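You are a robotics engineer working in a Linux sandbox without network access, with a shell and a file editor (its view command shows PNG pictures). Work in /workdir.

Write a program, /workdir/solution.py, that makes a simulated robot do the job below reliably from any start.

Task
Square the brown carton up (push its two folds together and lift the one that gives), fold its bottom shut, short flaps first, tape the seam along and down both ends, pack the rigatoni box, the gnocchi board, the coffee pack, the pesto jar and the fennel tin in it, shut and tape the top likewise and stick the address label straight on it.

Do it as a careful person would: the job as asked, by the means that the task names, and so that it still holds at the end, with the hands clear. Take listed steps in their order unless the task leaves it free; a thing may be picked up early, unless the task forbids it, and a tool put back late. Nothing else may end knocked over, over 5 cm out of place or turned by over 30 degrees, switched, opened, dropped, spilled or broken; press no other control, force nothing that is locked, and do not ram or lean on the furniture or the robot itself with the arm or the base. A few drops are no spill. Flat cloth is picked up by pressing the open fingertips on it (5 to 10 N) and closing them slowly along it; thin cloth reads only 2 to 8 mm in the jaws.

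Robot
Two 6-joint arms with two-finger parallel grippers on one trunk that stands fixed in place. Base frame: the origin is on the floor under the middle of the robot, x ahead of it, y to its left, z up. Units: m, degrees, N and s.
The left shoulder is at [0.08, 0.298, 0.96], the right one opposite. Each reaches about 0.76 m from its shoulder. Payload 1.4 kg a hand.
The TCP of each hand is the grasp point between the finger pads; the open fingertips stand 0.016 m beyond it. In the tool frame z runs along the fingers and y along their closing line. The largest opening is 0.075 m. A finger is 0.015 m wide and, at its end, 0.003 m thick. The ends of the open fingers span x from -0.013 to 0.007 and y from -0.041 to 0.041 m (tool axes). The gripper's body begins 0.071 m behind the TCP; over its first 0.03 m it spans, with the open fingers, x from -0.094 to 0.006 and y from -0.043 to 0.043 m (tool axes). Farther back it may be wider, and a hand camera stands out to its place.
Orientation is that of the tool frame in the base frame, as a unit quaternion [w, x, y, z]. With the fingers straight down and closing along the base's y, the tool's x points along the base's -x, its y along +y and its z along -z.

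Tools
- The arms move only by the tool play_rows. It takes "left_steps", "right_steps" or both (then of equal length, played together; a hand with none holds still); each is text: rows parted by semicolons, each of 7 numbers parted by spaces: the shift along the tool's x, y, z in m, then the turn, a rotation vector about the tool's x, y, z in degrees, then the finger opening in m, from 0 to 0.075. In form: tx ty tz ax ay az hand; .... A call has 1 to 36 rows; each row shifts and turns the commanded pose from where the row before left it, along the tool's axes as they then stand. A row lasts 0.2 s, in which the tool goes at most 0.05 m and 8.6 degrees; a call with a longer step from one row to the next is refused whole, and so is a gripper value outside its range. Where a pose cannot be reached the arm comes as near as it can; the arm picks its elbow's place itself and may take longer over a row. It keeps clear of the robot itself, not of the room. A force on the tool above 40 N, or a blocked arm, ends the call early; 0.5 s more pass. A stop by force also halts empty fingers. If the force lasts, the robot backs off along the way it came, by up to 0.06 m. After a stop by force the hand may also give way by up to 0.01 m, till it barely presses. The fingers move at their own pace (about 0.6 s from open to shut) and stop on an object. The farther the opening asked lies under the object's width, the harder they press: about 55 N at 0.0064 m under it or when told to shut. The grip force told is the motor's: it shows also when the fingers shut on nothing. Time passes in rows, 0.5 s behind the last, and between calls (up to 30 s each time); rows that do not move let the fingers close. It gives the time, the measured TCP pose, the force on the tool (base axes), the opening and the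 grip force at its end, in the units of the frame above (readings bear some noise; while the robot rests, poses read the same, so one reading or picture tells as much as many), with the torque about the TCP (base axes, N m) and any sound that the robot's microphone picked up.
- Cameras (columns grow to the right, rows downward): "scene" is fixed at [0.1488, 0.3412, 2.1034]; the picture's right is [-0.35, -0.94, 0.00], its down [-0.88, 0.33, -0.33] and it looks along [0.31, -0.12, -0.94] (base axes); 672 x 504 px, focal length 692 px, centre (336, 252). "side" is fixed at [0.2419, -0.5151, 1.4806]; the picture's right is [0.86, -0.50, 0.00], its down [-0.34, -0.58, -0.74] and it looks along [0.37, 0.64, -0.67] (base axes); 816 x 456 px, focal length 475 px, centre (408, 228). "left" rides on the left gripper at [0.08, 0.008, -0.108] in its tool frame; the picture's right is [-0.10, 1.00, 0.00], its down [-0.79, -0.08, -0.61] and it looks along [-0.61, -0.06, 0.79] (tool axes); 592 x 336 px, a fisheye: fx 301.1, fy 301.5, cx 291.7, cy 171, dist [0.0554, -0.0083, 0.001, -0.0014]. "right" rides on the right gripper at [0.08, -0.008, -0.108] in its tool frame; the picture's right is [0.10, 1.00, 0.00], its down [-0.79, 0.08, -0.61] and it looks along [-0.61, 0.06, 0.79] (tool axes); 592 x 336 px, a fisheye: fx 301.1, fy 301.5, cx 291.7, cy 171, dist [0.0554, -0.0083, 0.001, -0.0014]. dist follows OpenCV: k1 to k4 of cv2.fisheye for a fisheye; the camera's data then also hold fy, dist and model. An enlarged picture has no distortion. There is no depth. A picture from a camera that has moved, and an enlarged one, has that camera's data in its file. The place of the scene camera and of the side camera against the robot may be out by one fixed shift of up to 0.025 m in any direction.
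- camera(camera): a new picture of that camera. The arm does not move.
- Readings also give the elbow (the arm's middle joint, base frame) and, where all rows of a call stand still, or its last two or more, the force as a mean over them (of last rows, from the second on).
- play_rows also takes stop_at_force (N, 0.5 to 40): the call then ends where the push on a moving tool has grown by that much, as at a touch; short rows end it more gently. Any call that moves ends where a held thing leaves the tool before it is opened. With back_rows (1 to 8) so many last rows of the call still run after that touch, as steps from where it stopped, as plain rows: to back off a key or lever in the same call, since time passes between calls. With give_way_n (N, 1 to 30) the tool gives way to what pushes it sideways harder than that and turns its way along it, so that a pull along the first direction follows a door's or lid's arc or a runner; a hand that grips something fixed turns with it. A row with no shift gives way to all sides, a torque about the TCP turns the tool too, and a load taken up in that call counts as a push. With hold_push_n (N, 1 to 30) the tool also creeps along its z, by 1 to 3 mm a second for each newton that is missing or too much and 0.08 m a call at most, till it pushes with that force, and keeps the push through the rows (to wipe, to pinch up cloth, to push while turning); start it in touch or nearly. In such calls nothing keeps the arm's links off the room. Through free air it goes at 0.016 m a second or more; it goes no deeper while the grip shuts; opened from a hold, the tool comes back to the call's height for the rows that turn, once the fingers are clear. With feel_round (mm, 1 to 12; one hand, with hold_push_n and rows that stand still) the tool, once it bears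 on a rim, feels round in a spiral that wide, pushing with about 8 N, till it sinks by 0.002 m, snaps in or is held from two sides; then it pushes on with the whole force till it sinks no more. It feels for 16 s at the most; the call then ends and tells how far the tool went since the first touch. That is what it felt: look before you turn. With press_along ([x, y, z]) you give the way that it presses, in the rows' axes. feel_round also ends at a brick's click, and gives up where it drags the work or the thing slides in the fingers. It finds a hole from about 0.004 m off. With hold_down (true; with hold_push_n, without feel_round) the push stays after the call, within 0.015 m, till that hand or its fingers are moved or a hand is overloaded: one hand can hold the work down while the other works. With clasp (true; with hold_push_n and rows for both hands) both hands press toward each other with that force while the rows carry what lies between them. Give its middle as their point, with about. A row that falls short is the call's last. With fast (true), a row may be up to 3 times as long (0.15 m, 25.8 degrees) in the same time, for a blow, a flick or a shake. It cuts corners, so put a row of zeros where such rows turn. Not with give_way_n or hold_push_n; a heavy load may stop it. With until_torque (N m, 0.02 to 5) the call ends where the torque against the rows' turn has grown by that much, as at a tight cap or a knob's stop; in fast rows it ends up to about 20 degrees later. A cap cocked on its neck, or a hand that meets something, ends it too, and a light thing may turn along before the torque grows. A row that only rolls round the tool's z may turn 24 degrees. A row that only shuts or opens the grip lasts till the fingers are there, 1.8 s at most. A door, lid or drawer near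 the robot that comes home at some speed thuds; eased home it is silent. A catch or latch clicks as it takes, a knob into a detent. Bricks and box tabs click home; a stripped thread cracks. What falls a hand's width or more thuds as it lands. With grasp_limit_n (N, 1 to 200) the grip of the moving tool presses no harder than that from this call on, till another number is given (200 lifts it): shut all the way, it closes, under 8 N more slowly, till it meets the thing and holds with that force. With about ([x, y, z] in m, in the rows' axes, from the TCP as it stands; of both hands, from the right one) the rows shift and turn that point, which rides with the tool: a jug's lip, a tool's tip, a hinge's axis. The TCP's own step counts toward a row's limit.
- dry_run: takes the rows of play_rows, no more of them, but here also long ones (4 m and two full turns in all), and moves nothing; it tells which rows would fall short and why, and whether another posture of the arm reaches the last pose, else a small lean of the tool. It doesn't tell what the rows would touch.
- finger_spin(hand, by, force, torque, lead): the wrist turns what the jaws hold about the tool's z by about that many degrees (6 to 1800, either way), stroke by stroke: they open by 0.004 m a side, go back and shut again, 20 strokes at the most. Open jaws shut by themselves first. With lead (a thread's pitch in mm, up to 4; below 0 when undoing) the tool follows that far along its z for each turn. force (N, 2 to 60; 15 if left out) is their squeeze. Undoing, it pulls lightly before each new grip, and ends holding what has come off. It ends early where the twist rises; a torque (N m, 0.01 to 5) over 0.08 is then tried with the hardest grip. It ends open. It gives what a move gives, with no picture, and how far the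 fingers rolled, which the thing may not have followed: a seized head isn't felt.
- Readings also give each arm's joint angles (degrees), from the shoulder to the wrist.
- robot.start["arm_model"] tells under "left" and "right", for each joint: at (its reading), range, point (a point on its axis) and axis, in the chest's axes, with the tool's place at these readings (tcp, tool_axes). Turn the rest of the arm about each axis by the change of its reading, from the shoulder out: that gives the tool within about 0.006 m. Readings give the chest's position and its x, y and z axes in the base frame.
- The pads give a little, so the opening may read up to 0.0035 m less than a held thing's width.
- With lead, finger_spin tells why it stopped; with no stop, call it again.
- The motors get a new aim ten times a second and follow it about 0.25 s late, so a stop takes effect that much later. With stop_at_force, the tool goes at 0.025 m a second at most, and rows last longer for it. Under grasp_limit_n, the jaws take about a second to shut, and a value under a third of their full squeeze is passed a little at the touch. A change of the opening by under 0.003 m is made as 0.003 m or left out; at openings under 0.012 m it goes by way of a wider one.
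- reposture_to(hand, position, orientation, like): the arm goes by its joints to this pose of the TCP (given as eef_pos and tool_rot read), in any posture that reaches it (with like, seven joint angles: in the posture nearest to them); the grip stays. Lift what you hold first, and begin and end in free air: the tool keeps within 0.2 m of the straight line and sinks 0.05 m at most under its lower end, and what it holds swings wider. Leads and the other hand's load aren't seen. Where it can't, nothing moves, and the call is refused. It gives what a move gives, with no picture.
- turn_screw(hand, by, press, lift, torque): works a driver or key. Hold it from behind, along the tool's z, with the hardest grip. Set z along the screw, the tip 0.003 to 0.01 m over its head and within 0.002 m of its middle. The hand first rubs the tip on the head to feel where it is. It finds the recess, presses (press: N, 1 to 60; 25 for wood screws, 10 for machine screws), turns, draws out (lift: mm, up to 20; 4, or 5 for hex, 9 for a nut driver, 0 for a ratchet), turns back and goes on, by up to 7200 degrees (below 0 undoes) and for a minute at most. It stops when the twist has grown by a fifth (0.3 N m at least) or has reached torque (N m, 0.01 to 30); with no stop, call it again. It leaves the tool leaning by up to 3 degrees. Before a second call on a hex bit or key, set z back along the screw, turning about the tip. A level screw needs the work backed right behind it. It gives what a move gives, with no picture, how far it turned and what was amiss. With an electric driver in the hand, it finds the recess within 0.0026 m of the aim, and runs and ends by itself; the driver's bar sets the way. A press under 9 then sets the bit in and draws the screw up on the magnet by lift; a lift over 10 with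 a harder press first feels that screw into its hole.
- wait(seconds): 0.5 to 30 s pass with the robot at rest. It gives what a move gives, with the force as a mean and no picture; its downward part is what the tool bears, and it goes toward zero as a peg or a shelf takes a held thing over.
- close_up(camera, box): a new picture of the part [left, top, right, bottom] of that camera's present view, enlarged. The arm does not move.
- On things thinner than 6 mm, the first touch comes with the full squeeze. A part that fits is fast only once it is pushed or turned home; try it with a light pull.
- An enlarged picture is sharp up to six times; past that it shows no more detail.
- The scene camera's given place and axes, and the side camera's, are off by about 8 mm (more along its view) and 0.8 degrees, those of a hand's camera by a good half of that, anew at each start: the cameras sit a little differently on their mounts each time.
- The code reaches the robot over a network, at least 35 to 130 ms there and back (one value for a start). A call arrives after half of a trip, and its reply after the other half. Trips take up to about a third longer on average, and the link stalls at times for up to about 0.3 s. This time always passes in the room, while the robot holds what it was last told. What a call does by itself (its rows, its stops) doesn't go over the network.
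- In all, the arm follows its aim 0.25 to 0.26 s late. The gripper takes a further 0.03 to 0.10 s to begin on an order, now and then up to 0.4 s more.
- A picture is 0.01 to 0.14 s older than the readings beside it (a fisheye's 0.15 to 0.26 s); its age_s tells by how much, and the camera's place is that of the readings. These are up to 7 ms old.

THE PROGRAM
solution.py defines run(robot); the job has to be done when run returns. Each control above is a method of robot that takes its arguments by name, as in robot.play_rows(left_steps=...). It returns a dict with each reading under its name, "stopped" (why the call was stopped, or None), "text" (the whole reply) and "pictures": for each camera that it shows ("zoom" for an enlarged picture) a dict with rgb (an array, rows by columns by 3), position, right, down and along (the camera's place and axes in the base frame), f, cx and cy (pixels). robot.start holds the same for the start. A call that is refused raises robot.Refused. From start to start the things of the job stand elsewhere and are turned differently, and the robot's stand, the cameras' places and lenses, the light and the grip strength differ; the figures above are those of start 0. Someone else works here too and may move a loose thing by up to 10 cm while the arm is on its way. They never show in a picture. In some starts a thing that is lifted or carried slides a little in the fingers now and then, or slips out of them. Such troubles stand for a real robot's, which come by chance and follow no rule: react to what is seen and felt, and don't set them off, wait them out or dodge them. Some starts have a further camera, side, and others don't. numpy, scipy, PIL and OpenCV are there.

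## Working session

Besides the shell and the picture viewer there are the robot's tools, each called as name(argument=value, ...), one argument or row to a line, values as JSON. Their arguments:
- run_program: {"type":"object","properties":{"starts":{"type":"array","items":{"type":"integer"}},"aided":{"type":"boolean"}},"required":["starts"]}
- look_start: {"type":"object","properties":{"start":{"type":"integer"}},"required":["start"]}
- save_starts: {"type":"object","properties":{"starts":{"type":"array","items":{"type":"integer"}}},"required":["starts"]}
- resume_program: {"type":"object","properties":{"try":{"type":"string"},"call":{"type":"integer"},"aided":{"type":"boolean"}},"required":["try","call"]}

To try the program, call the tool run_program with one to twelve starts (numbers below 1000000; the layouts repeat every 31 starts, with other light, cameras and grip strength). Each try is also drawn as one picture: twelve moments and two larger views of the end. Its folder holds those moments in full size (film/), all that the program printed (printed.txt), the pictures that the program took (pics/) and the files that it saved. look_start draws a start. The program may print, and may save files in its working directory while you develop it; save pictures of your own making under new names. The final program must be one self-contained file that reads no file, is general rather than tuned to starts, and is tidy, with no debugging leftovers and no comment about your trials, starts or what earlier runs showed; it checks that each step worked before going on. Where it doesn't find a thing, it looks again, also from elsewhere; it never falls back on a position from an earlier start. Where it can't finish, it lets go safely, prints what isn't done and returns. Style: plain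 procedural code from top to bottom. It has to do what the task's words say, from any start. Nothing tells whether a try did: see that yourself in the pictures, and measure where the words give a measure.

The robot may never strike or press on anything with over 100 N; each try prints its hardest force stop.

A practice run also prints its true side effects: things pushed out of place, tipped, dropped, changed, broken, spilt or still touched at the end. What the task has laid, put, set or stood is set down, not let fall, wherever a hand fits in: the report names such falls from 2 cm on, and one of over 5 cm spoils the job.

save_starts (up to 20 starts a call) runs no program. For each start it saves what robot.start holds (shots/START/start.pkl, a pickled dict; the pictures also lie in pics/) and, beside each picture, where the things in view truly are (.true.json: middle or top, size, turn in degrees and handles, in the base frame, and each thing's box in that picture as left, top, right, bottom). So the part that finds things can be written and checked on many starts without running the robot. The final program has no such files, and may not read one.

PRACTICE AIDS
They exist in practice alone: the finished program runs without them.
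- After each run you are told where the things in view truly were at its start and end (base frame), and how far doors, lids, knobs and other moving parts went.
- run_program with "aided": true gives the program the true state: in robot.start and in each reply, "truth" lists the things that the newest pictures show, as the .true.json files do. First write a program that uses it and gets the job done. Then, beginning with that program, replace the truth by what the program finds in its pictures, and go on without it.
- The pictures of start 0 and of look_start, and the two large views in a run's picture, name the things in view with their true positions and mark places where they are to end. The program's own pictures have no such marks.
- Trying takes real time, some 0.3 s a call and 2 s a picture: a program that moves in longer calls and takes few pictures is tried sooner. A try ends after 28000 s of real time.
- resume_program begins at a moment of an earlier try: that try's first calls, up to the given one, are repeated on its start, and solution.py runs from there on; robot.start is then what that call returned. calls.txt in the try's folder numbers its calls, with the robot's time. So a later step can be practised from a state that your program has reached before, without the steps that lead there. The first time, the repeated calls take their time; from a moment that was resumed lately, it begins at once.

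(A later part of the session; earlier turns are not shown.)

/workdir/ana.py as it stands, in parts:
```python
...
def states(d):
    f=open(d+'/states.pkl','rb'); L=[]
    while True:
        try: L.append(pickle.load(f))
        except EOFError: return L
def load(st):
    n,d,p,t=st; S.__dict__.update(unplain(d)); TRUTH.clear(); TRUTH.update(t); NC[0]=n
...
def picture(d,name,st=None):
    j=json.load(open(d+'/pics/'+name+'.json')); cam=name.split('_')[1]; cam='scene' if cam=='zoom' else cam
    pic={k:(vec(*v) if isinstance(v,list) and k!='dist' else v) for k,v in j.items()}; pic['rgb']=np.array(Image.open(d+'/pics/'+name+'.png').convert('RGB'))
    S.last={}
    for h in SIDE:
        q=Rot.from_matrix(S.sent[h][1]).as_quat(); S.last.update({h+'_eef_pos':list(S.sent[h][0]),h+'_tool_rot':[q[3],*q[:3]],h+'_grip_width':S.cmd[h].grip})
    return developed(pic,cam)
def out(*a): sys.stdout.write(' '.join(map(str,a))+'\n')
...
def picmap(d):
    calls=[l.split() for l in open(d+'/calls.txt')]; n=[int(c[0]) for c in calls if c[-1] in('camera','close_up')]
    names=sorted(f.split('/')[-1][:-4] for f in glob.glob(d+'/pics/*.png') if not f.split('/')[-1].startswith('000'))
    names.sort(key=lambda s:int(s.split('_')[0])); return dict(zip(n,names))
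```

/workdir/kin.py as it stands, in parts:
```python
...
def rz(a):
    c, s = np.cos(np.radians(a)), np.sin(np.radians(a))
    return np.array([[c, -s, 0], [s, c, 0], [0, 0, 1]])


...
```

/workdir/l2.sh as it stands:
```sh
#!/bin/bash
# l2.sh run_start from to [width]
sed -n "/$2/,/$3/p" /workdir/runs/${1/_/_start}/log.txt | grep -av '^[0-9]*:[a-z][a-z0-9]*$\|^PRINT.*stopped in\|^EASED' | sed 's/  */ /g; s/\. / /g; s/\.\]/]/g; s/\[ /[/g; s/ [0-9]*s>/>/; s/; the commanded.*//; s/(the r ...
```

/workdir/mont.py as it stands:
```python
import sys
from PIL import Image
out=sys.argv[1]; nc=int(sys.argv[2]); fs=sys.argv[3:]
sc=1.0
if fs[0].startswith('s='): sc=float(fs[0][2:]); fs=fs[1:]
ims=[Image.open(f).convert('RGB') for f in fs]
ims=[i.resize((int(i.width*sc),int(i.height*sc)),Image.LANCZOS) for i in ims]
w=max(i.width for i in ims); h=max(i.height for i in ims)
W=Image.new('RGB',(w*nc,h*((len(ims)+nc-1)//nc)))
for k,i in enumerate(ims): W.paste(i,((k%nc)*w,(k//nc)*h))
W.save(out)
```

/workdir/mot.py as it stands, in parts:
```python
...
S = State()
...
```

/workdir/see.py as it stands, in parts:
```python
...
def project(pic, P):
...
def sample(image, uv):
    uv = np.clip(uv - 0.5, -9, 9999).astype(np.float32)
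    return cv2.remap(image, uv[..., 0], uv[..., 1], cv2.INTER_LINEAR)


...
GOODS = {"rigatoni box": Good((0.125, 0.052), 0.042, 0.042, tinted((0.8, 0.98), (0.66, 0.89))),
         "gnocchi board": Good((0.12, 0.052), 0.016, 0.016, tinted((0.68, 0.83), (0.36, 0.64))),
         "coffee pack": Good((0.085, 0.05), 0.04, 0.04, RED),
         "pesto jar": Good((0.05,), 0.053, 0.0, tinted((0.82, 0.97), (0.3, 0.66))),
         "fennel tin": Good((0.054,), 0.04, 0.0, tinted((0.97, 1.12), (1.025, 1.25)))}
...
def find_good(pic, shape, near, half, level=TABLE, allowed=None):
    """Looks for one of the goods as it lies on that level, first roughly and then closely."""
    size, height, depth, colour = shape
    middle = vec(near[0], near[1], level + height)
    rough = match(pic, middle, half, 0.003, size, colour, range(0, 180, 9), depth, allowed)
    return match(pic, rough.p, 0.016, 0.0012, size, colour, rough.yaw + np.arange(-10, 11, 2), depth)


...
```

```bash
cd /workdir && sed -n 176,222p job.py; sed -n 50,84p see.py; sed -n 253,343p see.py; python3 mont.py v/m.png 3 s=0.8 runs/064_start75/pics/{472_scene,471_left,468_left}.png runs/064_start86/pics/{310_scene,343_left,339_scene}.png
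```

```text
def spot_outline(pic, name, handled):
    """Like spot_good, for one whose colour is lost in glare. One that was handled may also have toppled or rolled far."""
    def apart(P):
        return on_table(P) & (gaps(P, S.around + loose_blocks(name)) > 0.02) & (P[..., 0] > S.edge + 0.015)

    shapes = [GOODS[name], GOODS[name]._replace(colour=unlike_table)] + ([TOPPLED[name]] if handled and name in TOPPLED else [])
    searches = [(p, half, enough) for p in last_seen(name) for half, enough in ((0.015, 0.8), (0.12, 1.05))]
    for near, half, enough in searches + [(*WHOLE_TABLE, 1.1)] * bool(handled):
        finds = [find_good(pic, shape, near, half, allowed=apart) for shape in shapes]
        best = np.argmax([found.score for found in finds])
        if finds[best].score > enough:
            note_good(name, finds[best], TOPPLED[name] if best == 2 else GOODS[name])
            return True
    return False


def search_table(name, handled):
    """Looks for one of the goods with the left hand's camera, and with the scene camera past the arm's new place."""
    for target in last_seen(name) + [vec(x, y, TABLE) for x, y in ((0.42, 0.28), (0.55, 0.12))]:
        pics = look_at("left", target, 0.36, (-60, -30, 0), S.around), snap("scene")
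        if any(spot_good(pic, name) for pic in pics) or any(spot_outline(pic, name, handled) for pic in pics):
            return True
    return False


def survey_goods(box):
    """Notes where the goods lie round the flat carton."""
    go_to_rest()
    pic, S.around = snap("scene"), [block(middle_of(box), heading(box.F), 0.28, 0.41, 0.8)]
    for name in [name for name in GOODS if not spot_good(pic, name)]:
        log('search', name)
        search_table(name, False)
    go_to_rest()


def survey(box):
    """Notes where the table ends and where the other things lie."""
    pic = snap("scene")
    S.edge = min(near_table_edge(pic), middle_of(box)[0] - 0.09)
    S.bounds[0] = max(S.edge + 0.38, middle_of(box)[0] + 0.15)
    found = find_label(pic, (0.65, -0.3), (0.22, 0.22), LABEL_LEVEL)
    S.label = found if found.score > 1.2 else None
    survey_goods(box)
    S.gun = S.gun_home = find_gun(False)
    S.roller = -GUN_GRASP.T @ HANDLE


def developed(pic, camera):
    """Takes the colour cast out of a picture, blacks out the camera's own hand and places the camera."""
    pic = dict(pic, name=camera, red=pic["rgb"][..., 0], read=read_pose(camera) if camera in SIDE else None)
    view, rgb = placed(pic, S.errors[camera]), pic["rgb"].astype(np.float32) + 1
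    if camera in SIDE:
        p, R = pose(camera)
        half, hidden = width(camera) / 2, np.zeros(pic["rgb"].shape[:2], np.uint8)
        finger = [vec(0.008, half, 0.018), vec(0.008, half + 0.006, 0.018), vec(-0.014, half, 0.018),
                  vec(-0.003, half + 0.034, -0.062), vec(-0.08, half + 0.034, -0.062), vec(-0.08, half, -0.062),
                  vec(0.008, half, -0.062), vec(-0.014, half + 0.006, 0.018)]
        plate = [vec(x, y, z) for x in (-0.09, 0.008) for y in (-0.048, 0.048) for z in (-0.095, -0.06)]
        for part in (finger, finger * vec(1, -1, 1), plate):
            cv2.fillConvexPoly(hidden, cv2.convexHull(project(view, p + np.array(part) @ R.T).astype(np.int32)), 1)
        rgb[cv2.dilate(hidden, np.ones((15, 15), np.uint8)) > 0] = 0
    if camera not in S.white:
        table = np.stack(np.meshgrid(np.arange(0.33, 0.66, 0.01), np.arange(-0.5, 0.44, 0.01), [TABLE]), -1)[:, :, 0]
        colours = sample(rgb, project(view, table)).reshape(-1, 3)
        colours = colours[colours.min(1) > 1]
        white = np.median(colours[colours[:, 2] >= np.percentile(colours[:, 2], 75)], 0)
        S.white[camera] = white / white[1]
    pic["rgb"] = view["rgb"] = rgb / S.white[camera].astype(np.float32)
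    return view


def snap(camera, middle=None, radius=0.3):
    """A new picture; from the scene camera, an enlarged one of what lies within the radius of the middle."""
    if middle is None or camera in SIDE:
        return developed(call("camera", camera=camera)["pictures"][camera], camera)
    whole = S.overview
    size = vec(*whole["rgb"].shape[1::-1])
    half = np.minimum(size / 2, size / size[1] * radius * whole["f"] / np.linalg.norm(middle - whole["position"]))
    centre = np.clip(project(placed(whole, S.errors[camera]), middle), half, size - half)
    box = [int(v) for v in (*(centre - half), *(centre + half))]
    return developed(call("close_up", camera=camera, box=box)["pictures"]["zoom"], camera)

def top_view(pic, middle, half, pixel):
    """The picture as seen from above on the level of the middle; rows run along x, columns along y."""
    xs, ys = (np.arange(-h, h + pixel / 2, pixel) for h in np.broadcast_to(half, 2))
    P = middle + np.stack(np.meshgrid(xs, ys, [0.0], indexing="ij"), -1)[:, :, 0]
    blur = 0.4 * pixel * pic["f"] / np.linalg.norm(middle - pic["position"])
    rgb, uv = pic["rgb"], project(pic, P)
    seen = cv2.erode((sample(rgb, uv).min(2) > 0.5).astype(np.uint8), np.ones((7, 7), np.uint8)) > 0
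    return sample(cv2.GaussianBlur(rgb, (0, 0), max(blur, 0.3)), uv), seen, P


def edge_field(image):
    """The edges' directions, as the two parts of their doubled angle, and their strength."""
    gx, gy = (cv2.Sobel(image, cv2.CV_32F, *axis, scale=0.125).reshape(*image.shape[:2], -1) for axis in ((1, 0), (0, 1)))
    return (gx * gx - gy * gy).mean(2), (2 * gx * gy).mean(2), (gx * gx + gy * gy).mean(2)


def footprint(size, yaw):
    """The corners of a rectangle with two sides, or points round a disc with a diameter alone."""
    if len(size) == 1:
        return np.array([rz(a) @ X * size[0] / 2 for a in range(0, 360, 15)])
    return np.array([rz(yaw) @ vec(a * size[0], b * size[1], 0) / 2 for a, b in ((1, 1), (-1, 1), (-1, -1), (1, -1))])


def stencil(points, pixel):
    """The hull of the points, and the band round it."""
    n = int(np.abs(points[:, :2]).max() / pixel) + 7
    fine = np.zeros((8 * n + 4, 8 * n + 4), np.uint8)
    cv2.fillConvexPoly(fine, cv2.convexHull(np.round(points[:, 1::-1] / pixel * 4 + 4 * n + 1.5).astype(np.int32)), 255)
    inside = cv2.resize(fine, None, fx=0.25, fy=0.25, interpolation=cv2.INTER_AREA).astype(np.float32) / 255
    return inside, cv2.dilate(inside, cv2.getStructuringElement(cv2.MORPH_ELLIPSE, (9, 9))) - inside


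def match(pic, middle, half, pixel, size, colour, yaws, depth=0.0, allowed=None):
    """The best place for a level top of some colour, with sides of that depth. The score is 2 at the most."""
    rgb, seen, P = top_view(pic, middle, np.add(half, np.linalg.norm(size) / 2 + depth + 4 * pixel), pixel)
    a, b, strength = edge_field(cv2.GaussianBlur(np.log(rgb + 15), (0, 0), 0.7))
    a, b = (part * seen / (strength + 0.015 ** 2) for part in (a, b))
    tinted = colour(rgb) * seen
    within = (np.abs(P - middle)[..., :2] <= np.add(half, 1e-6)).all(2) & (True if allowed is None else allowed(P))
    eye, best = pic["position"] - middle, Find(middle, 0.0, -9.0)
    for yaw in yaws if len(size) > 1 else [0]:
        top = footprint(size, yaw)
        inside, band = stencil(np.vstack([top, top + (eye - top) * depth / (eye[2] + depth)]), pixel)
        ka, kb, weight = edge_field(inside)
        score = sum(cv2.filter2D(image.astype(np.float32), -1, kernel, borderType=cv2.BORDER_CONSTANT) for image, kernel in
                    ((a, ka / weight.sum()), (b, kb / weight.sum()), (tinted, inside / inside.sum() - 0.5 * band / band.sum())))
        score = np.where(within, score, -9)
        at = np.unravel_index(score.argmax(), score.shape)
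        if score[at] > best.score:
            best = Find(P[at], float(yaw), float(score[at]))
    return best


def tinted(green, blue):
    """A test for colours whose green and blue, as parts of their red, lie in these ranges."""
    def test(rgb):
        parts = (rgb[..., 1:] + 3) / (rgb[..., :1] + 3)
        low, high = np.transpose([green, blue])
        return np.clip(np.minimum(parts - low, high - parts) / 0.04 + 0.5, 0, 1).prod(-1)
    return test


def pale(rgb):
    brightness = cv2.dilate(rgb.min(2), np.ones((3, 3), np.uint8))
    return np.clip(brightness / (np.percentile(brightness, 92) + 1) * 4 - 2.4, 0, 1) * tinted((0.92, 1.1), (0.92, 1.15))(rgb)


def unlike_table(rgb):
    colours = np.log(rgb + 15)
    return np.clip(np.abs(colours - np.median(colours[rgb.min(2) >= np.median(rgb.min(2))], 0)).max(2) / 0.1 - 1.7, 0, 1)


BROWN, RED = tinted((0.68, 0.87), (0.3, 0.66)), tinted((0.1, 0.68), (0.1, 0.64))
LABEL, LABEL_LEVEL = (0.114, 0.076), TABLE + 0.075
Good = namedtuple("Good", "size height depth colour")
GOODS = {"rigatoni box": Good((0.125, 0.052), 0.042, 0.042, tinted((0.8, 0.98), (0.66, 0.89))),
         "gnocchi board": Good((0.12, 0.052), 0.016, 0.016, tinted((0.68, 0.83), (0.36, 0.64))),
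         "coffee pack": Good((0.085, 0.05), 0.04, 0.04, RED),
         "pesto jar": Good((0.05,), 0.053, 0.0, tinted((0.82, 0.97), (0.3, 0.66))),
         "fennel tin": Good((0.054,), 0.04, 0.0, tinted((0.97, 1.12), (1.025, 1.25)))}
TOPPLED = {"pesto jar": Good((0.053, 0.05), 0.027, 0.0, unlike_table), "fennel tin": Good((0.054, 0.04), 0.028, 0.0, unlike_table)}


def find_good(pic, shape, near, half, level=TABLE, allowed=None):
    """Looks for one of the goods as it lies on that level, first roughly and then closely."""
    size, height, depth, colour = shape
    middle = vec(near[0], near[1], level + height)
    rough = match(pic, middle, half, 0.003, size, colour, range(0, 180, 9), depth, allowed)
    return match(pic, rough.p, 0.016, 0.0012, size, colour, rough.yaw + np.arange(-10, 11, 2), depth)
```

View /workdir/v/m.png

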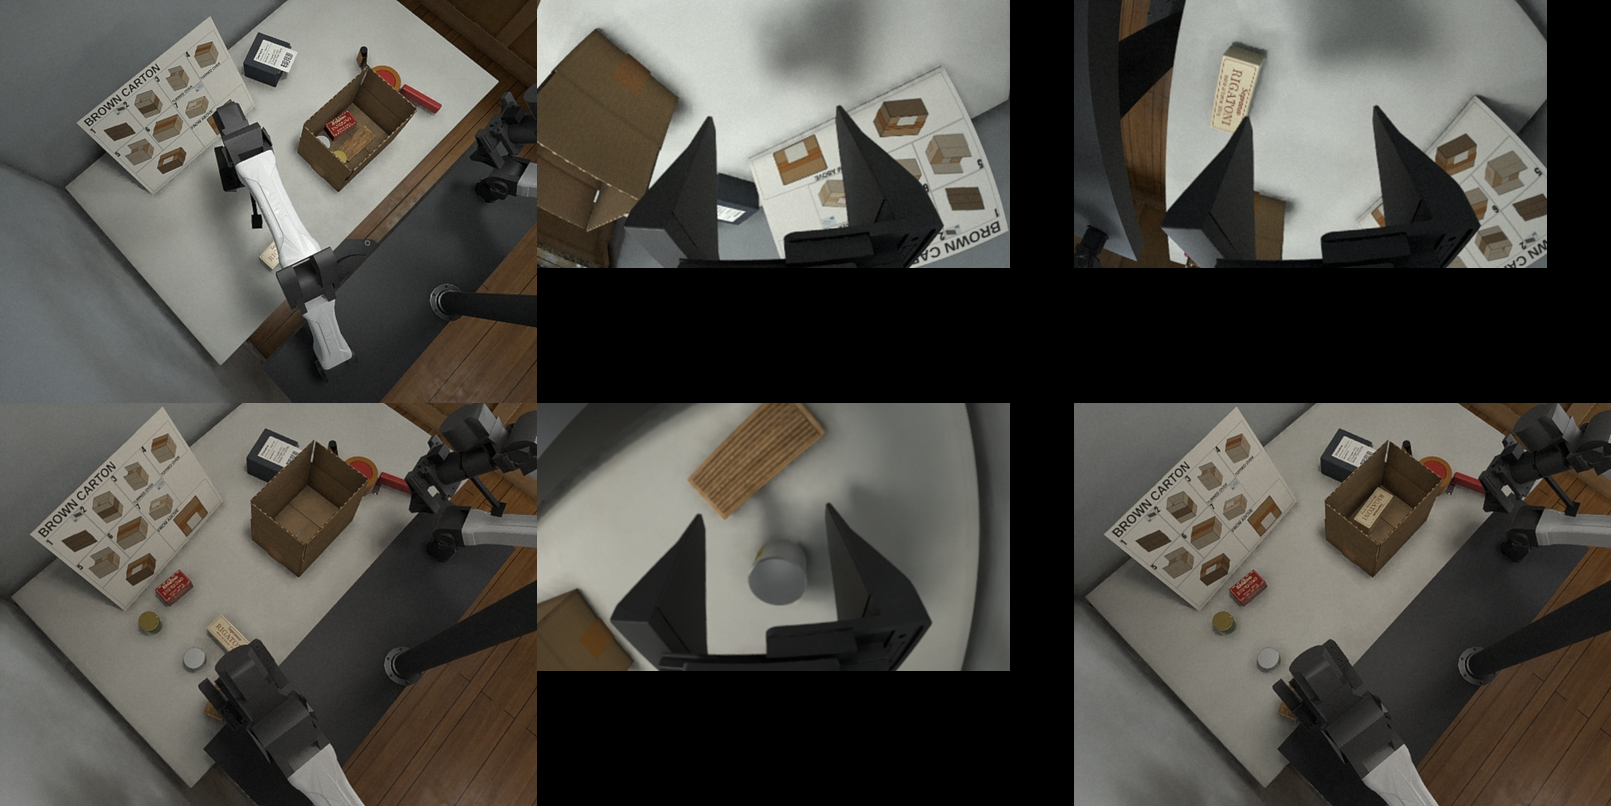

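```bash
cd /workdir && export OMP_NUM_THREADS=1 OPENBLAS_NUM_THREADS=1 && for s in 72 65 75 76 77 79 84 90 81 86 89 92; do echo -n "$s: "; ./l2.sh 064_$s '.' '<s0' 300; done; cat > t.py <<'E'
exec(open('ana.py').read())
d='runs/064_start75'; L=states(d); M=picmap(d)
for n,name in M.items():
    if (40<n<62 or n>420) and not name.endswith('zoom'):
        st=[s for s in L if s[0]<=n][-1]; load(st)
        try: pic=picture(d,name)
        except Exception as e: out(name,e); continue
        g=GOODS['rigatoni box']; r=[find_good(pic,s,(0.342,0.191),0.04) for s in (g,g._replace(colour=unlike_table))]
        c=sample(cv2.blur(pic['rgb'],(3,3)),project(pic,r[0].p+np.array([[0.05,0,0]])@rz(r[0].yaw).T)[None])[0,0]
        out(n,name,[(f.p[:2].round(3),f.yaw,round(f.score,2)) for f in r],c.round(0),(c/c[0]).round(2),S.edge,'rig' in ' '.join(S.goods))
E
python3 t.py
```

```text
72: cal [-6.75 -0.17 0 ] 0.4 [array([0 , -0 , 0.4, 2.2, 1.1, 4.4]), array([0.9, -0 , 0.4, -0.4, 2.1, -2.7])]|search coffee pack|gun 0.19 0.43 148|gun 0.62 1.16 31|gun 0.59 1.15 30|gun 0.38 0.30 19|gun 1.64 1.57 8|<s0 67>|room 0 22 [0 0 0] 0|low 0|L79 49,-2/0 g2 s0.87 a22 rw=22|L91 48,-5/-1 s0.78|<s1 91>
65: cal [-11.41 2.16 0 ] 0.5 [array([-0.5, 0.5, 0.6, 2.5, -1.1, 0.1]), array([-0.4, -0.1, 1.2, 1 , -2.3, -2.9])]|gun 1.44 1.57 5|<s0 52>|room 4 26 [0 0 -0] 0|low 0|L64 47,-9/-9 s0.77 a21 rw=21|L76 47,-9/-9 s0.79|<s1 76>|L88 40,-4/11 s0.78 off [-45 -3] rw=84|<s2 88>|L99 42,-4/1 s0.75|L139 43,-4/-3 s0.68 
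75: cal [-3.88 3.85 0 ] -0.5 [array([0.3, 0.3, -0.7, 0.9, 1.5, -1.9]), array([-0.6, -0.4, 0.7, 0.7, -2.1, 2.2])]|search rigatoni box|gun 1.34 1.54 7|<s0 59>|room 52 42 [0 0.04 0 ] 0.05|L68 48,-7/11 s0.87 a2|low 0.00|L81 48,-6/12 s0.77 a23 rw=23|L93 49,-8/13 s0.72|<s1 93>|L105 42,-4/3 s0.75 a83 rw=84|<s2
76: cal [-8.04 -2.05 0 ] -0.5 [array([0.1, 0.7, -0.1, 1.3, 0.1, 4 ]), array([-0.1, -0.1, 0.4, 1.6, -0 , -1.3])]|gun 1.33 1.58 12|<s0 52>|room 1 23 [0 0 0] 0|low 0|L64 48,-4/6 s0.84 a23 rw=23|L76 47,-5/5 s0.85|<s1 76>|L88 49,-5/-0 s0.83|<s2 88>|L99 46,-4/1 s0.78|L139 46,-5/-2 s0.70 [52 52]|<s3 139>|L150 
77: cal [-8.44 -7.41 0 ] -0.2 [array([0.9, 0.2, -0.7, -0.2, 0.7, 0.6]), array([0 , 0 , 0.6, 2 , 1.6, -3.1])]|gun 1.38 1.46 7|<s0 52>|room 45 32 [-0.02 0.02 9.16] 0|L61 43,-13/0 s0.90 a2|low 0.00|L74 43,-13/1 s0.81 a22 rw=22|L86 43,-16/1 s0.79|<s1 86>|L98 41,-4/4 s0.78 a83 rw=84|<s2 98>|L138 42,-4/1 s0.7
79: cal [-10.26 2.78 0 ] 0.3 [array([-1.1, 0.4, -0.4, 4.7, -2.2, 0.4]), array([0.1, 0.4, 0.2, 0.5, -1.8, 2.9])]|search coffee pack|cof 1.76 e[14 -9] -1 |gun 1.60 1.30 13|<s0 59>|room 46 35 [0.02 0.06 0 ] 0|L68 47,-12/1 s0.95 a2|low 0.00|L81 47,-12/1 s0.86 a22 rw=22|L93 47,-13/1 s0.88|<s1 93>|L105 42,-4/
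84: cal [-5.96 -6.63 0 ] -0.3 [array([0.4, 0.3, -0 , -0 , -1.2, 3.2]), array([-0 , -0.1, 0.6, 1.4, 1.7, -0.1])]|gun 1.44 1.56 5|<s0 52>|room 0 22 [0 0 0] 0|low 0|L64 43,-2/20 s0.86 a23 rw=22|L76 44,-4/19 s0.95|<s1 76>|L88 41,-4/2 s0.86|<s2 88>|L128 42,-4/-1 s0.77 [54 53]|<s3 128>|L139 42,-12/51 s0.69 [5
90: cal [-9.45 -0.53 0 ] -0.7 [array([0.5, -0.3, 0.3, 1.6, 1.2, 0.5]), array([0.2, 0.2, -0.2, 2.4, 0.8, 1.4])]|gun 1.43 0.43 54|gun 1.53 1.50 8|<s0 54>|room 18 29 [0 0 -13.65] 0.05|low 0|L66 41,-3/28 g2 s0.77 a23 rw=23|L78 42,-5/26 s0.83|<s1 78>|L89 44,-7/0 s0.74|L101 42,-4/1 s0.67|<s2 101>|L141 42,-5/-
81: cal [-7.68 -6.74 0 ] -0.5 [array([-0.5, 0.8, -0.2, 0.6, -3 , 2.1]), array([0.2, 0.4, -0.2, 1.5, 1.2, -4 ])]|gno 1.31 e[0 2] 0 |gun 1.31 0.67 11|gun 1.58 1.30 4|<s0 54>|room 50 35 [-0.02 0.06 0 ] 0|L63 36,-13/2 s0.91 a2|low 0.00|L76 36,-12/2 g1 s0.80 a22 rw=22|L88 36,-13/1 s0.76|<s1 88>|L99 49,-7/2 s
86: cal [-2.49 -6.03 0 ] -0.8 [array([0.2, 0.5, -0.4, -1.6, -2.1, 2.7]), array([-0.3, -0.6, -0.1, 1.3, 0.5, -2.1])|search gnocchi board|gun 1.33 1.06 4|gun 1.38 1.45 6|<s0 61>|room 109 63 [0.04 0.08 -0 ] 0.05|L70 36,-3/-5 s0.80 a2|low 0.00|L83 37,-3/-4 s0.71 a22 rw=22|L95 36,-5/-5 s0.77|<s1 95>|L106 42,
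89: cal [-5.15 -2.47 0 ] -0.2 [array([0.5, 0.4, 0.1, -0.5, 0.1, 0.6]), array([0.3, -0.5, 0.8, 0.8, 1.5, 1.2])]|search rigatoni box|gun 1.41 1.31 2|<s0 59>|room 19 40 [-0.04 0.02 0 ] 0|low 0|L71 45,-5/5 g1 s0.83 a21 rw=20|L83 45,-7/4 s0.81|<s1 83>|L95 41,-4/2 s0.83|<s2 95>|L135 42,-4/-1 s0.79 [53 53]|<s3
92: cal [-1.61 6.31 0 ] 0.2 [array([-1.5, 0.6, 0.3, 2.9, -1.9, -0.3]), array([-0.2, -0.7, 0.2, -1.7, -2.6, 0.4])]|gun 0.26 0.31 46|gun 0.48 1.10 25|gun 0.49 1.09 25|gun 0.16 0.42 168|gun 1.71 1.50 10|<s0 60>|room 89 51 [0 0.02 17.89] 0|L69 47,-1/-19 s0.76 a2|low 0.00|L82 47,-0/-17 s0.43 a32 rw=30|L94 46
42 050_right [(array([0.376, 0.165]), 108.0, 0.0), (array([0.366, 0.194]), -10.0, 0.0)] [0. 0. 0.] [nan nan nan] 0.0 False
44 052_right [(array([0.288, 0.137]), -10.0, 0.0), (array([0.288, 0.137]), -10.0, 0.0)] [0. 0. 0.] [nan nan nan] 0.0 False
46 055_right [(array([0.324, 0.168]), 82.0, 0.0), (array([0.315, 0.188]), 26.0, 0.0)] [0. 0. 0.] [nan nan nan] 0.0 False
49 059_scene [(array([0.331, 0.174]), 92.0, 1.15), (array([0.331, 0.174]), 92.0, 1.06)] [202. 190. 175.] [1.   0.94 0.86] 0.0 False
51 061_scene [(array([0.34 , 0.196]), 94.0, 1.06), (array([0.34 , 0.196]), 94.0, 0.97)] [206. 195. 179.] [1.   0.94 0.87] 0.22500000000000014 False
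53 063_left [(array([0.338, 0.203]), 94.0, 1.16), (array([0.346, 0.209]), 96.0, 0.71)] [217. 204. 185.] [1.   0.94 0.85] 0.22500000000000014 False
54 064_scene [(array([0.341, 0.178]), 94.0, 0.71), (array([0.294, 0.18 ]), 89.0, 0.78)] [197. 180. 170.] [1.   0.92 0.87] 0.22500000000000014 False
56 066_left [(array([0.395, 0.165]), 125.0, 0.07), (array([0.374, 0.204]), 14.0, 0.0)] [0. 0. 0.] [nan nan nan] 0.22500000000000014 False
57 067_scene [(array([0.358, 0.232]), 156.0, 0.67), (array([0.326, 0.144]), 163.0, 0.7)] [168. 160. 150.] [1.   0.96 0.89] 0.22500000000000014 False
59 069_scene [(array([0.34 , 0.197]), 94.0, 1.05), (array([0.34 , 0.196]), 94.0, 0.96)] [210. 198. 183.] [1.   0.95 0.87] 0.22500000000000014 False
425 466_scene [(array([0.34 , 0.196]), 94.0, 1.06), (array([0.34 , 0.196]), 94.0, 0.9)] [204. 191. 177.] [1.   0.94 0.87] 0.22500000000000014 False
427 468_left [(array([0.338, 0.205]), 94.0, 1.15), (array([0.344, 0.21 ]), 96.0, 0.75)] [202. 186. 168.] [1.   0.92 0.83] 0.22500000000000014 False
428 469_scene [(array([0.34 , 0.197]), 94.0, 0.76), (array([0.305, 0.181]), 93.0, 0.79)] [205. 205. 213.] [1.   1.   1.04] 0.22500000000000014 False
430 471_left [(array([0.395, 0.141]), 10.0, 0.01), (array([0.388, 0.151]), 35.0, 0.0)] [0. 0. 0.] [nan nan nan] 0.22500000000000014 False
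431 472_scene [(array([0.361, 0.23 ]), 156.0, 0.69), (array([0.338, 0.164]), 154.0, 0.34)] [184. 174. 160.] [1.   0.95 0.87] 0.22500000000000014 False/workdir/t.py:10: RuntimeWarning: invalid value encountered in divide
  out(n,name,[(f.p[:2].round(3),f.yaw,round(f.score,2)) for f in r],c.round(0),(c/c[0]).round(2),S.edge,'rig' in ' '.join(S.goods))
```

```bash
cd /workdir && sed -n 652,915p job.py
```

```text
    raise Unfinished("the flaps do not stay folded")


GUN_GRASP, GUN_PIVOT = tool(180, -20), HANDLE + vec(0.14, 0.015, 0.003)
END, TOP = HALF_LONG + ROLLER, ROLLER + 0.0016


def at_handle(gun, yaw, hand_yaw, up=0.0, grip=None, pivot=HUB, shift=ZERO):
    """The right hand at the handle of the gun, as it lies when turned to that yaw about the pivot."""
    pivot_place = vec(*gun.p[:2], TABLE + 0.029 + up) + rz(gun.yaw) @ (pivot - HUB)
    return Way(pivot_place + rz(yaw) @ (HANDLE - pivot + shift), rz(hand_yaw) @ GUN_GRASP, grip)


def yaw_in_reach(gun, pivot=HUB):
    """The nearest yaw of the gun at which the wrist can take its handle and the hand keeps clear of the robot's stand."""
    for yaw in gun.yaw + np.arange(60):
        clear = yaw > gun.yaw + 35 or leeway("right", at_handle(gun, gun.yaw, yaw - 3, 0.03, 0.07), [STAND]) > 0.023
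        if clear and solve_arm("right", *at_handle(gun, yaw, yaw, pivot=pivot)[:2])[0][5] - S.errors["right"][5] < 113:
            break
    return yaw


def fetch_gun():
    """Swings the handle round to where the wrist can take it, grips it and lifts the gun."""
    gun = find_gun(True)
    if np.linalg.norm(gun.p - S.gun.p) > 0.03 and not S.gun_taken:
        S.gun_home = gun
    S.gun, yaw, held = gun, gun.yaw, yaw_in_reach(gun)
    travel({"right": at_handle(gun, yaw, held - 3, 0.14, 0.07)}, rest=1)
    seen = hub_of(find_handle(snap("right"), gun.p))
    log('handle %.2f' % seen.score, ((seen.p - gun.p) @ rz(yaw) * 1000)[:2].round(0), wrap(seen.yaw - yaw), held - yaw)
    if seen.score < 0.9 or np.linalg.norm(seen.p - gun.p) > 0.014:
        doubt(gun.p, "tape gun")
    S.gun_taken = True
    creep = 0.00065 * np.clip(held - yaw - 17, -17, 17) * X
    play({"right": [at_handle(gun, yaw, held - 3, up, shift=creep) for up in (0.05, 0)]}, rest=1)
    play({"right": [at_handle(gun, turned, held, 0, grip, shift=creep)
                    for turned, grip in (((yaw + held) / 2, 0.05), (held, 0.035), (held, 0))]}, step=0.008, rest=4, grasp_limit_n=200)
    if not 0.018 < width("right") < 0.027:
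        raise Stopped("the gun's handle is not in the jaws")
    S.point["right"] = S.roller = -GUN_GRASP.T @ HANDLE
    S.sources["right"] = S.cmd["right"]
    S.load["right"] = (4.8, S.point["right"] + GUN_GRASP.T @ GUN_MASS)
    play({"right": [at_handle(gun, held, held, 0.05, shift=creep)]}, step=0.012)
    play({"right": [at_handle(gun, held, held, 0.24)]})


def lay_gun_down():
    """Sets the gun down at its own place and pushes its handle back round with the loose jaws."""
    def way(yaw, up=0.0, grip=None, aside=0.0):
        return at_handle(S.gun_home, yaw, held, up, grip, GUN_PIVOT, aside * Y)

    yaw, held = S.gun_home.yaw, yaw_in_reach(S.gun_home, GUN_PIVOT)
    slack = ramp(held - yaw, [0, 8], [0, 0.018])
    play({"right": swing_path("right", way(held, 0.24)) + [way(held, 0.04)]}, step=0.02, swing=5)
    play({"right": [way(held)]}, step=0.008, rest=1)
    unload("right")
    S.gun = S.gun_home
    play({"right": [way(held, 0, 0.03), way((yaw + held) / 2, 0, 0.04), way(yaw, 0, 0.05, slack), way(yaw, 0, 0.07)]}, step=0.008, rest=1)
    play({"right": [way(yaw, 0.05), way(yaw, 0.22)]})


def return_gun():
    """Puts the gun back till it is seen to lie where it lay."""
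    for tries in range(4):
        if "right" in S.sources:
            tried(lay_gun_down)
        go_to_rest()
        S.gun = find_gun(False)
        log('back', ((S.gun.p - S.gun_home.p) * 1000)[:2].round(0), wrap(S.gun.yaw - S.gun_home.yaw))
        if np.linalg.norm(S.gun.p - S.gun_home.p) < 0.035 and abs(wrap(S.gun.yaw - S.gun_home.yaw)) < 22:
            S.gun_taken = False
            return
        if tries < 3:
            tried(fetch_gun)
    print("Not done: the tape gun does not lie as it lay.")


def gun_way(box, along, up, slope, forward=0.0, down=0.0):
    """The roller's middle over the seam, with the handle raised by slope from the way that the tape is laid."""
    nose = box.F @ vec(0, -cos(slope), -sin(slope))
    axle = -box.F @ X
    R = np.column_stack([nose, np.cross(axle, nose), axle]) @ GUN_GRASP
    return Way(on(box, 0, along, up) - R @ S.roller, R, None, box.F @ vec(0, forward, -down))


def across_seam(box, up, grip, newtons=0.0, backing=0.0):
    return tip(on(box, 0, 0.085, up), box.F @ tool(-90, 40), grip, box.F @ vec(0, -backing, -newtons))


def beside_seam(box, up, newtons=0.0, forward=0.0):
    return tip(on(box, 0.064, 0, up), tool(-95, 65), 0, box.F @ vec(0, forward, -newtons))


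def roller_along(box):
    return ((contact("right") - box.c) @ box.F)[1]


def hold_flaps(box):
    travel({"left": across_seam(box, 0.1, 0.07)})
    if box.upper == SHUT:
        play({"left": [across_seam(box, 0.025, 0.045)]})
        play({"left": [across_seam(box, 0.003, 0.045, newtons) for newtons in (0, 18)]}, step=0.004, rest=2)
    else:
        play({"left": [across_seam(box, 0.06, 0.07)]})
        play({"left": [across_seam(box, 0.04, 0.07), across_seam(box, 0.02, 0.06, 10), across_seam(box, 0.003, 0.045, 20)]}, step=0.01, rest=2)


def taping(box):
    return [{"left": across_seam(box, 0.003, 0.045)}, {"left": beside_seam(box, 0.004)}] + [
        {"right": gun_way(box, *at)} for at in ((-0.155, 0.02, 95), (-0.155, -0.062, 103), (0.14, 0.012, 42), (0.14, -0.055, 42))]


def press_firmer():
    S.firmer = min(S.firmer + 2.5, 5)


def roll_on_wall(box):
    """Rolls up the right wall to just under its rim; again and more firmly, if the tape is not heard to unroll."""
    low = -0.048 if S.packed else -0.056
    for _ in range(3):
        S.heard, newtons = "", 10 + S.firmer
        play({"right": [gun_way(box, -END - 0.02, low, 103)]}, step=0.015)
        play({"right": [gun_way(box, -END, low, 103, push) for push in (0, newtons)],
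              "left": [S.cmd["left"], across_seam(box, 0.003, 0.045, 20, newtons - 4)]}, step=0.008, rest=1)
        S.into = box.F @ Y
        for up in np.linspace(low + 0.008, -0.014, 3):
            if not -0.015 < roller_along(box) + END < 0.035:
                raise Stopped("the roller does not meet the wall")
            guide("right", [gun_way(box, roller_along(box), up, 103, newtons)], step=0.008)
        log('edge %.0f' % (1000 * (roller_along(box) + END)), *['MUTE'] * ("rip" not in S.heard))
        if "rip" in S.heard:
            return
        press_firmer()
        play({"right": [gun_way(box, -END + off, -0.014, 103) for off in (0, -0.02)], "left": [across_seam(box, 0.003, 0.045, 20)]}, step=0.012)
    raise Stopped("the tape does not take on the wall")


def roll_along(box, places):
    """Rolls along the seam; the places are how far along and at what slope."""
    guide("right", [gun_way(box, along, TOP, slope, 0, 11 + 0.6 * S.firmer) for along, slope in places], step=0.012, swing=5)


def roll_up(box):
    """Rolls the tape up the right wall and over its rim, and notes how high the roller truly is. Gives how far the carton slid."""
    play({"right": swing_path("right", gun_way(box, -END - 0.02, TOP + 0.03, 90))}, step=0.03, swing=6)
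    roll_on_wall(box)
    peek('wall')
    slid = np.clip(roller_along(box) + END - 0.008, -0.01, 0.02)
    climb = ((-0.004, 101, 5), (0.004, 99, 3), (0.012, 98, 2), (0.024, 96, 1))
    play({"right": [gun_way(box, slid + 0.004 - END, *at) for at in climb]}, step=0.006)
    log('up', ((contact("right") - on(box, 0, slid - END, 0)) @ box.F * 1000).round(0))
    along = slid + 0.028 - END
    guide("right", [gun_way(box, along, 0.024, 96)], step=0.008)
    log('on', ((contact("right") - on(box, 0, slid - END, 0)) @ box.F * 1000).round(0))
    play({"right": [gun_way(box, along, TOP, 98, 1, 8)], "left": [across_seam(box, 0.003, 0.045, 20)]}, step=0.008)
    roll_along(box, [(along + by, 98) for by in (0.008, 0.028)])
    sunk = np.clip(on(box, 0, 0, TOP)[2] - contact("right")[2], -0.014, 0.014)
    log('sunk %.0f' % (1000 * sunk))
    S.point["right"] = S.roller = S.roller - sunk * GUN_GRASP.T @ X
    return slid


def roll_to_rim(box):
    """Rolls on with the handle sinking, and nearer to the left rim if no tape is heard to unroll on the last stretch."""
    roll_along(box, ((0.04, 85), (0.063, 70), (0.085, 55)))
    S.heard = ""
    roll_along(box, ((0.103, 44), (0.111, 42)))
    for along in (0.116, 0.121):
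        if "rip" not in S.heard:
            log('further', along)
            roll_along(box, [(along, 42)])


def roll_down(box):
    """Takes the roller over the left rim and rolls the tape down that wall."""
    play({"right": [gun_way(box, 0.113, TOP + 0.001, 42, 1)]}, step=0.006)
    for off in (0.008, 0.016, 0.024):
        play({"right": [gun_way(box, END + off, TOP - 0.002, 42, 1), gun_way(box, END + off, -0.013, 42, 0, 1)]}, step=0.006, rest=1)
        log('over', ((contact("right") - on(box, 0, END, 0)) @ box.F * 1000).round(0))
        if contact("right")[2] < box.c[2] - 0.004:
            break
    peek('over')
    newtons = 7 + 0.5 * S.firmer
    play({"left": [beside_seam(box, 0.004, 22, newtons / 2)],
          "right": [gun_way(box, END - 0.006, -0.015, 42, 0, 1), gun_way(box, END, -0.017, 42, -newtons, 1)]}, step=0.007, rest=1)
    log('far wall', ((contact("right") - on(box, 0, END, 0)) @ box.F * 1000).round(0))
    S.into = -box.F @ Y
    guide("right", [gun_way(box, roller_along(box), up, 42, -newtons) for up in (-0.026, -0.04, -0.054)], step=0.008)
    peek('down')


def lay_tape(box):
    """Rolls the tape up the right wall, along the seam and down the left wall, and cuts it."""
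    hold_flaps(box)
    box = box._replace(c=on(box, 0, roll_up(box), 0))
    roll_along(box, [(along, 98) for along in (-0.054, -0.031, -0.008, 0.015)])
    peek('half')
    play({"left": [across_seam(box, 0.003, 0.045), across_seam(box, 0.04, 0.045), drawn_back(across_seam(box, 0.05, 0), 0.06),
                   beside_seam(box, 0.08)._replace(p=beside_seam(box, 0.08).p + 0.18 * Y)]}, step=0.025)
    roll_to_rim(box)
    log('end', ((contact("right") - on(box, 0, 0.111, TOP)) @ box.F * 1000).round(0))
    peek('top')
    play({"left": [beside_seam(box, 0.04), beside_seam(box, 0.012)]})
    play({"left": [beside_seam(box, 0.004), beside_seam(box, 0.004, 22)]}, step=0.01)
    roll_down(box)
    cut_tape(box)


def cut_tape(box):
    """Tips the gun till its blade is heard to go through the tape, and takes both hands off the carton."""
    S.heard, wall = "", roller_along(box)
    for off, up, slope, push in ((0.002, -0.056, 52, 4), (0.004, -0.058, 58, 2), (0.008, -0.06, 64, 0), (0.014, -0.062, 70, 0),
                                 (0.035, -0.07, 70, 0), (0.06, -0.075, 70, 0)):
        play({"right": [gun_way(box, wall + off, up, slope, -push)]}, step=0.006, swing=4, rest=1)
        if "snap" in S.heard:
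            break
    else:
        raise Stopped("the tape is not cut")
    log('cut', slope, '%.0f' % (1000 * (wall - END)))
    play({"right": [gun_way(box, wall + max(off, 0.04), up + 0.01, 42), gun_way(box, wall + 0.05, 0.05, 50)]}, step=0.015)
    play({"left": [beside_seam(box, 0.004), beside_seam(box, 0.05), raised(drawn_back(beside_seam(box, 0.05), 0.15), 0.05)]})
    play({"right": [gun_way(box, 0.05, 0.1, 70)]})


def is_taped(box):
    """Whether tape is seen all along the seam and well down both ends."""
    watch(box)
    scene, *hands = carton_pictures(box)
    top = tape_marks(scene, box, [(along, CARD) for along in np.linspace(-0.11, 0.11, 12)])
    ends = [tape_marks(pic, box, [(s * (HALF_LONG + 0.002), -down) for down in (0.012, 0.02, 0.028, 0.036)])
            for pic, s in zip(hands, SIDE.values())]
    log('marks', *[(100 * m).round().astype(int) for m in (np.sort(top)[:3], *ends)])
    return np.sort(top)[1] > 0.032 and np.min(ends) > 0.05


def tape_seam(box, next_spot):
    """Tapes the upper seam, puts the gun back, brings the carton to where it is needed next and looks at the tape."""
    strips = 0
    for _ in range(7):
        box = bring_carton(box, free_spot(standing((0.42, -0.12), 50, box.upper, box.lower), lambda at: taping(at) + holding(at), (0, 4)))
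        mark('turn%d' % bool(S.packed))
        laid = tried(fetch_gun) and tried(lay_tape, box)
        if S.gun_taken:
            return_gun()
        box = locate(box._replace(upper=SHUT), box._replace(upper=SPRUNG)).box
        if box.upper == SHUT:
            box, strips = bring_carton(box, next_spot()), strips + laid
            if is_taped(box):
                return box
            if strips == 3:
                print("Not sure: the tape holds, but it is not seen all along the seam and down both ends.")
                return box
        if laid:
            press_firmer()
    raise Unfinished("the tape does not hold the flaps")


def tape_bottom(box):
    return tape_seam(box, tipping_spot)


def tape_top(box):
    return tape_seam(box, labelling_spot)
```

```bash
cd /workdir && cat t2.sh; ./t2.sh 064_89 150 187 210; ls runs/064_start89 | tr '\n' ' ' | cut -c1-700; ls runs/064_start89/film
```

```text
#!/bin/bash
# t2.sh run_start from to : compact trace
awk -v a=$2 -v b=$3 '/^[0-9]+ /{n=$1; if(n>=a&&n<=b) printf "\n%d",n; next} n>=a&&n<=b{printf " %s",$0}' /workdir/runs/${1/_/_start}/trace.txt | sed 's/  */ /g; s/\. / /g; s/\.\]/]/g; s/\[ /[/g; s/ \]/]/g; s/ w [^q]*q \[[^]]*\]//g; s/ rot \[[^]]*\]//g; s/ cmd//g; s/ err/ e/g; s/\b0\././g; s/-0\b/0/g; s/!! None//' | grep -v '^[0-9]*$' | cut -c1-${4:-200}
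150 r [.388 -.442 .91] e [-1 0 -1] ff [0 0 0] F [4 -3 0]
151 r [.387 -.446 .89] e [-1 1 0] ff [0 0 0] F [3 -1 1]
153 r [.387 -.446 .75] e [1 0 1] ff [0 0 0] F [0 -1 2]
154 r [.401 -.469 .75] e [0 -1 1] ff [0 0 0] F [-1 2 1]
155 r [.587 -.414 .819] e [1 1 -1] ff [0 0 0] F [0 0 -7]
156 r [.588 -.414 1.009] e [2 3 -1] ff [0 0 0] F [1 0 -8]
157 l [.358 -.062 1.037] e [-2 1 0] ff [0 0 0] F [1 -2 2]
158 l [.358 -.062 .997] e [-1 0 -2] ff [0 0 0] F [4 -4 2]
159 l [.358 -.062 .94] e [-3 2 -4] ff [0 0 -20] F [-3 4 21]
160 r [.542 -.219 .979] e [-8 3 -2] ff [0 0 0] F [12 -3 3]
161 r [.543 -.213 .981] e [-7 2 -1] ff [0 0 0] F [10 -2 3]
162 r [.543 -.213 .881] e [-4 -2 2] ff [0 0 0] F [-9 4 -8]
163 l [.358 -.062 .94] e [-1 1 -2] ff [5 -4 -20] F [-6 6 20] r [.527 -.2 .881] e [-5 8 4] ff [-8 6 0] F [7 -5 -4]
164 r [.52 -.195 .889] e [1 5 2] ff [-9 5 0] F [13 -8 -2]
165 r [.518 -.193 .906] e [1 3 1] ff [-10 4 0] F [13 -7 -4]
166 r [.517 -.192 .923] e [2 3 3] ff [-10 4 1] F [-1 -4 -9]
167 l [.358 -.062 .94] e [-4 1 -4] ff [0 0 -20] F [-4 4 22] r [.543 -.213 .923] e [-3 1 3] ff [0 0 0] F [-10 4 -9]
168 r [.543 -.213 .881] e [-6 1 1] ff [0 0 0] F [9 -2 -2]
169 l [.358 -.062 .94] e [-1 0 -1] ff [7 -5 -20] F [-6 6 21] r [.527 -.2 .881] e [-8 12 7] ff [-10 8 0] F [6 -6 -6]
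170 r [.517 -.192 .889] e [0 7 3] ff [-11 7 -1] F [13 -9 -4]
171 r [.513 -.189 .906] e [4 5 1] ff [-12 6 0] F [9 -6 -7]
172 r [.513 -.189 .923] e [4 5 6] ff [-12 6 1] F [0 -4 -8]
173 l [.358 -.062 .94] e [-3 1 -4] ff [0 0 -20] F [-4 3 19] r [.543 -.213 .923] e [-3 2 2] ff [0 0 0] F [-9 3 -9]
174 r [.543 -.213 .881] e [-5 1 1] ff [0 0 0] F [12 -3 -1]
175 l [.358 -.062 .94] e [-1 0 -1] ff [9 -7 -20] F [-9 10 19] r [.527 -.2 .881] e [-10 17 9] ff [-12 10 0] F [9 -9 -3]
176 r [.513 -.189 .889] e [3 7 2] ff [-13 7 -1] F [6 -6 -8]
177 r [.511 -.187 .906] e [5 7 4] ff [-14 7 0] F [13 -10 -6]
178 r [.511 -.187 .923] e [5 7 7] ff [-13 7 0] F [3 -7 -8]
179 l [.358 -.062 .94] e [-3 1 -5] ff [0 0 -20] F [-5 4 22] r [.543 -.213 .923] e [-2 2 2] ff [0 0 0] F [-10 4 -10]
181 l [.358 -.062 .94] e [-3 0 -4] ff [0 0 -20] F [-3 3 20]
182 l [.321 -.032 1.009] e [-1 -1 -2] ff [0 0 0] F [1 0 -2]
183 r [.542 -.212 1.005] e [-4 4 -1] ff [0 0 0] F [8 -2 0]
184 r [.587 -.414 1.187] e [-22 129 -38] ff [0 0 0] F [-1 2 0] !! stopped in row 17 (right hand): the held thing left the tool; the commanded pose is now the measured one ['heard: thud', 'stopped in row 17 (rig
186 r [.592 -.473 1.195] e [0 0 0] ff [0 0 0] F [0 0 0]
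187 r [.529 -.494 1.236] e [1 -2 -3] ff [0 0 0] F [-1 0 -3]
calls.txt film film.png loc_071.pkl loc_083.pkl loc_095.pkl loc_135.pkl loc_146.pkl loc_257.pkl loc_268.pkl loc_359.pkl loc_386.pkl loc_397.pkl loc_496.pkl loc_507.pkl loc_606.pkl loc_617.pkl loc_632.pkl loc_722.pkl loc_733.pkl loc_827.pkl loc_921.pkl log.txt mark_s0.pkl mark_s1.pkl mark_s2.pkl mark_s3.pkl mark_turn0.pkl p087_hang.pkl p087_hang.png p184_STOP.pkl p184_STOP.png p223_STOP.pkl p223_STOP.png p245_STOP.pkl p245_STOP.png p282_STOP.pkl p282_STOP.png p342_STOP.pkl p342_STOP.png p362_STOP.pkl p362_STOP.png p366_STOP.pkl p366_STOP.png p368_STOP.pkl p368_STOP.png p370_STOP.pkl p370_STOP.png p374_STOP.pkl p374_STOP.png p411_STOP.pkl p411_STOP.png p435_STOP.pkl p435_STOP.png p457_STOP.pkl
00_0s.png
01_146s.png
02_517s.png
03_736s.png
04_918s.png
05_1152s.png
06_1360s.png
07_1574s.png
08_1622s.png
09_1724s.png
10_1820s.png
11_1883s.png
```

```bash
cd /workdir && ls runs/064_start89/pics | grep png | sed -n 48,70p | tr '\n' ' '; python3 - <<'E'
exec(open('ana.py').read())
for s in (89,86,75):
    M=picmap('runs/064_start%d'%s); out(s,{k:v for k,v in M.items() if 143<k<196})
E
grep -a -A3 '^15[3-6] ' runs/064_start89/trace.txt | grep -o 'w [0-9.]* q.*'; grep -a -A3 '^\(16[0-9]\|17[0-9]\|18[0-4]\) ' runs/064_start89/trace.txt | grep -a '^    r' | grep -o 'rot \[[^]]*\]\| w [0-9.]*' | paste -sd' ' | sed 's/  */ /g'; for s in 72 65 75 76 77 79 84 90 81 86 92; do echo -n "$s: "; grep -a '^edge\|^handle' runs/064_start$s/log.txt | paste -sd'|'; done
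```

```text
171_zoom.png 172_left.png 174_right.png 175_scene.png 177_right.png 181_right.png 218_zoom.png 224_scene.png 225_scene.png 227_right.png 229_right.png 231_right.png 234_right.png 236_right.png 238_right.png 243_scene.png 244_scene.png 246_right.png 248_right.png 250_right.png 253_right.png 255_right.png 257_right.png 89 {144: '171_zoom', 145: '172_left', 146: '174_right', 147: '175_scene', 149: '177_right', 152: '181_right', 185: '218_zoom', 191: '224_scene', 192: '225_scene', 194: '227_right'}
86 {157: '185_zoom', 158: '186_left', 159: '187_right', 168: '197_zoom', 169: '198_left', 170: '199_right', 171: '200_scene', 173: '202_right', 176: '205_right'}
75 {144: '172_left', 145: '173_right', 154: '183_zoom', 155: '184_left', 156: '185_right', 157: '186_scene', 159: '188_right', 162: '191_right', 186: '218_zoom'}
w 0.0694 q [-38.6, 29.0, 0.0, 130.5, 10.1, 71.1, 114.8]
w 0.0218 q [-40.5, 33.1, 0.0, 122.6, 15.1, 70.6, 113.0]
w 0.0218 q [-40.4, 25.0, 0.0, 120.8, 25.2, 70.1, 113.1]
w 0.0218 q [-40.0, 10.1, 0.0, 93.4, 67.4, 70.1, 113.5]
w 0.0700 q [52.5, 15.5, 0.0, 77.4, 47.8, 98.4, 9.6]
rot [ 0. 2. -0.] w 0.0218 rot [ 0. 2. -0.] w 0.0218 rot [-0. 1. -0.] w 0.0218 rot [2. 1. 1.] w 0.0218 rot [ 1. -0. 1.] w 0.0221 rot [ 1. -0. 1.] w 0.0221 rot [ 1. -1. 1.] w 0.0221 rot [ 0. 1. -0.] w 0.0218 rot [ 0. 2. -0.] w 0.0218 rot [2. 1. 1.] w 0.0221 rot [2. 0. 1.] w 0.0224 rot [ 2. -1. 1.] w 0.0224 rot [ 1. -1. 1.] w 0.0224 rot [ 0. 1. -0.] w 0.0218 rot [ 0. 2. -0.] w 0.0218 rot [3. 2. 1.] w 0.0224 rot [ 2. -0. 0.] w 0.0227 rot [ 1. -1. 0.] w 0.0227 rot [ 1. -1. 0.] w 0.0227 rot [ 0. 1. -1.] w 0.0218 rot [ 2. -3. -2.] w 0.0218 rot [-61. -62. 72.] w 0.0000
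72: handle 1.21 [-0. -2.] -1.0 26.0|edge 8|handle 1.33 [ 3. -2.] -1.0 19.0|edge 10
65: handle 1.12 [-3. -4.] -2.0 29.0|edge 13|handle 1.41 [ 4. -2.] -1.0 17.0|edge 14
75: handle 1.30 [-1.  3.] 0.0 18.0|edge 11
76: handle 1.11 [0. 1.] -1.0 31.0|handle 1.54 [-0. 11.] 0.0 0.0|handle 1.31 [3. 2.] 1.0 20.0|edge 18|handle 1.32 [-2.  4.] 0.0 21.0|handle 1.28 [-4.  4.] 0.0 21.0|edge 15
77: handle 1.47 [-1. -0.] 0.0 10.0|edge 10|handle 1.44 [-0. -5.] 0.0 10.0|edge 12
79: handle 1.32 [-4. -5.] 1.0 11.0|edge 10|handle 1.34 [-6. -8.] 0.0 10.0|edge 13
84: handle 1.31 [-6.  2.] 1.0 19.0|edge 12|handle 1.31 [-2.  0.] 1.0 16.0|edge 14
90: handle 1.45 [-2. -1.] 0.0 18.0|edge 10|handle 1.43 [-1.  2.] 1.0 19.0|edge 13
81: handle 1.53 [-0. -4.] 1.0 0.0|edge 13|handle 1.53 [-3. -8.] 0.0 2.0|edge 18
86: handle 1.25 [-0. -1.] -1.0 29.0|edge 13
92: handle 1.31 [ 0. -2.] 0.0 18.0|edge 14|handle 1.33 [ 9. -1.] 0.0 16.0|edge 14
```

```bash
cd /workdir && python3 mont.py v/m.png 2 s=1.2 runs/064_start89/pics/{177_right,181_right}.png runs/064_start75/pics/{188_right,191_right}.png runs/064_start89/p184_STOP.png runs/064_start89/pics/224_scene.png
```

```text
(no output)
```

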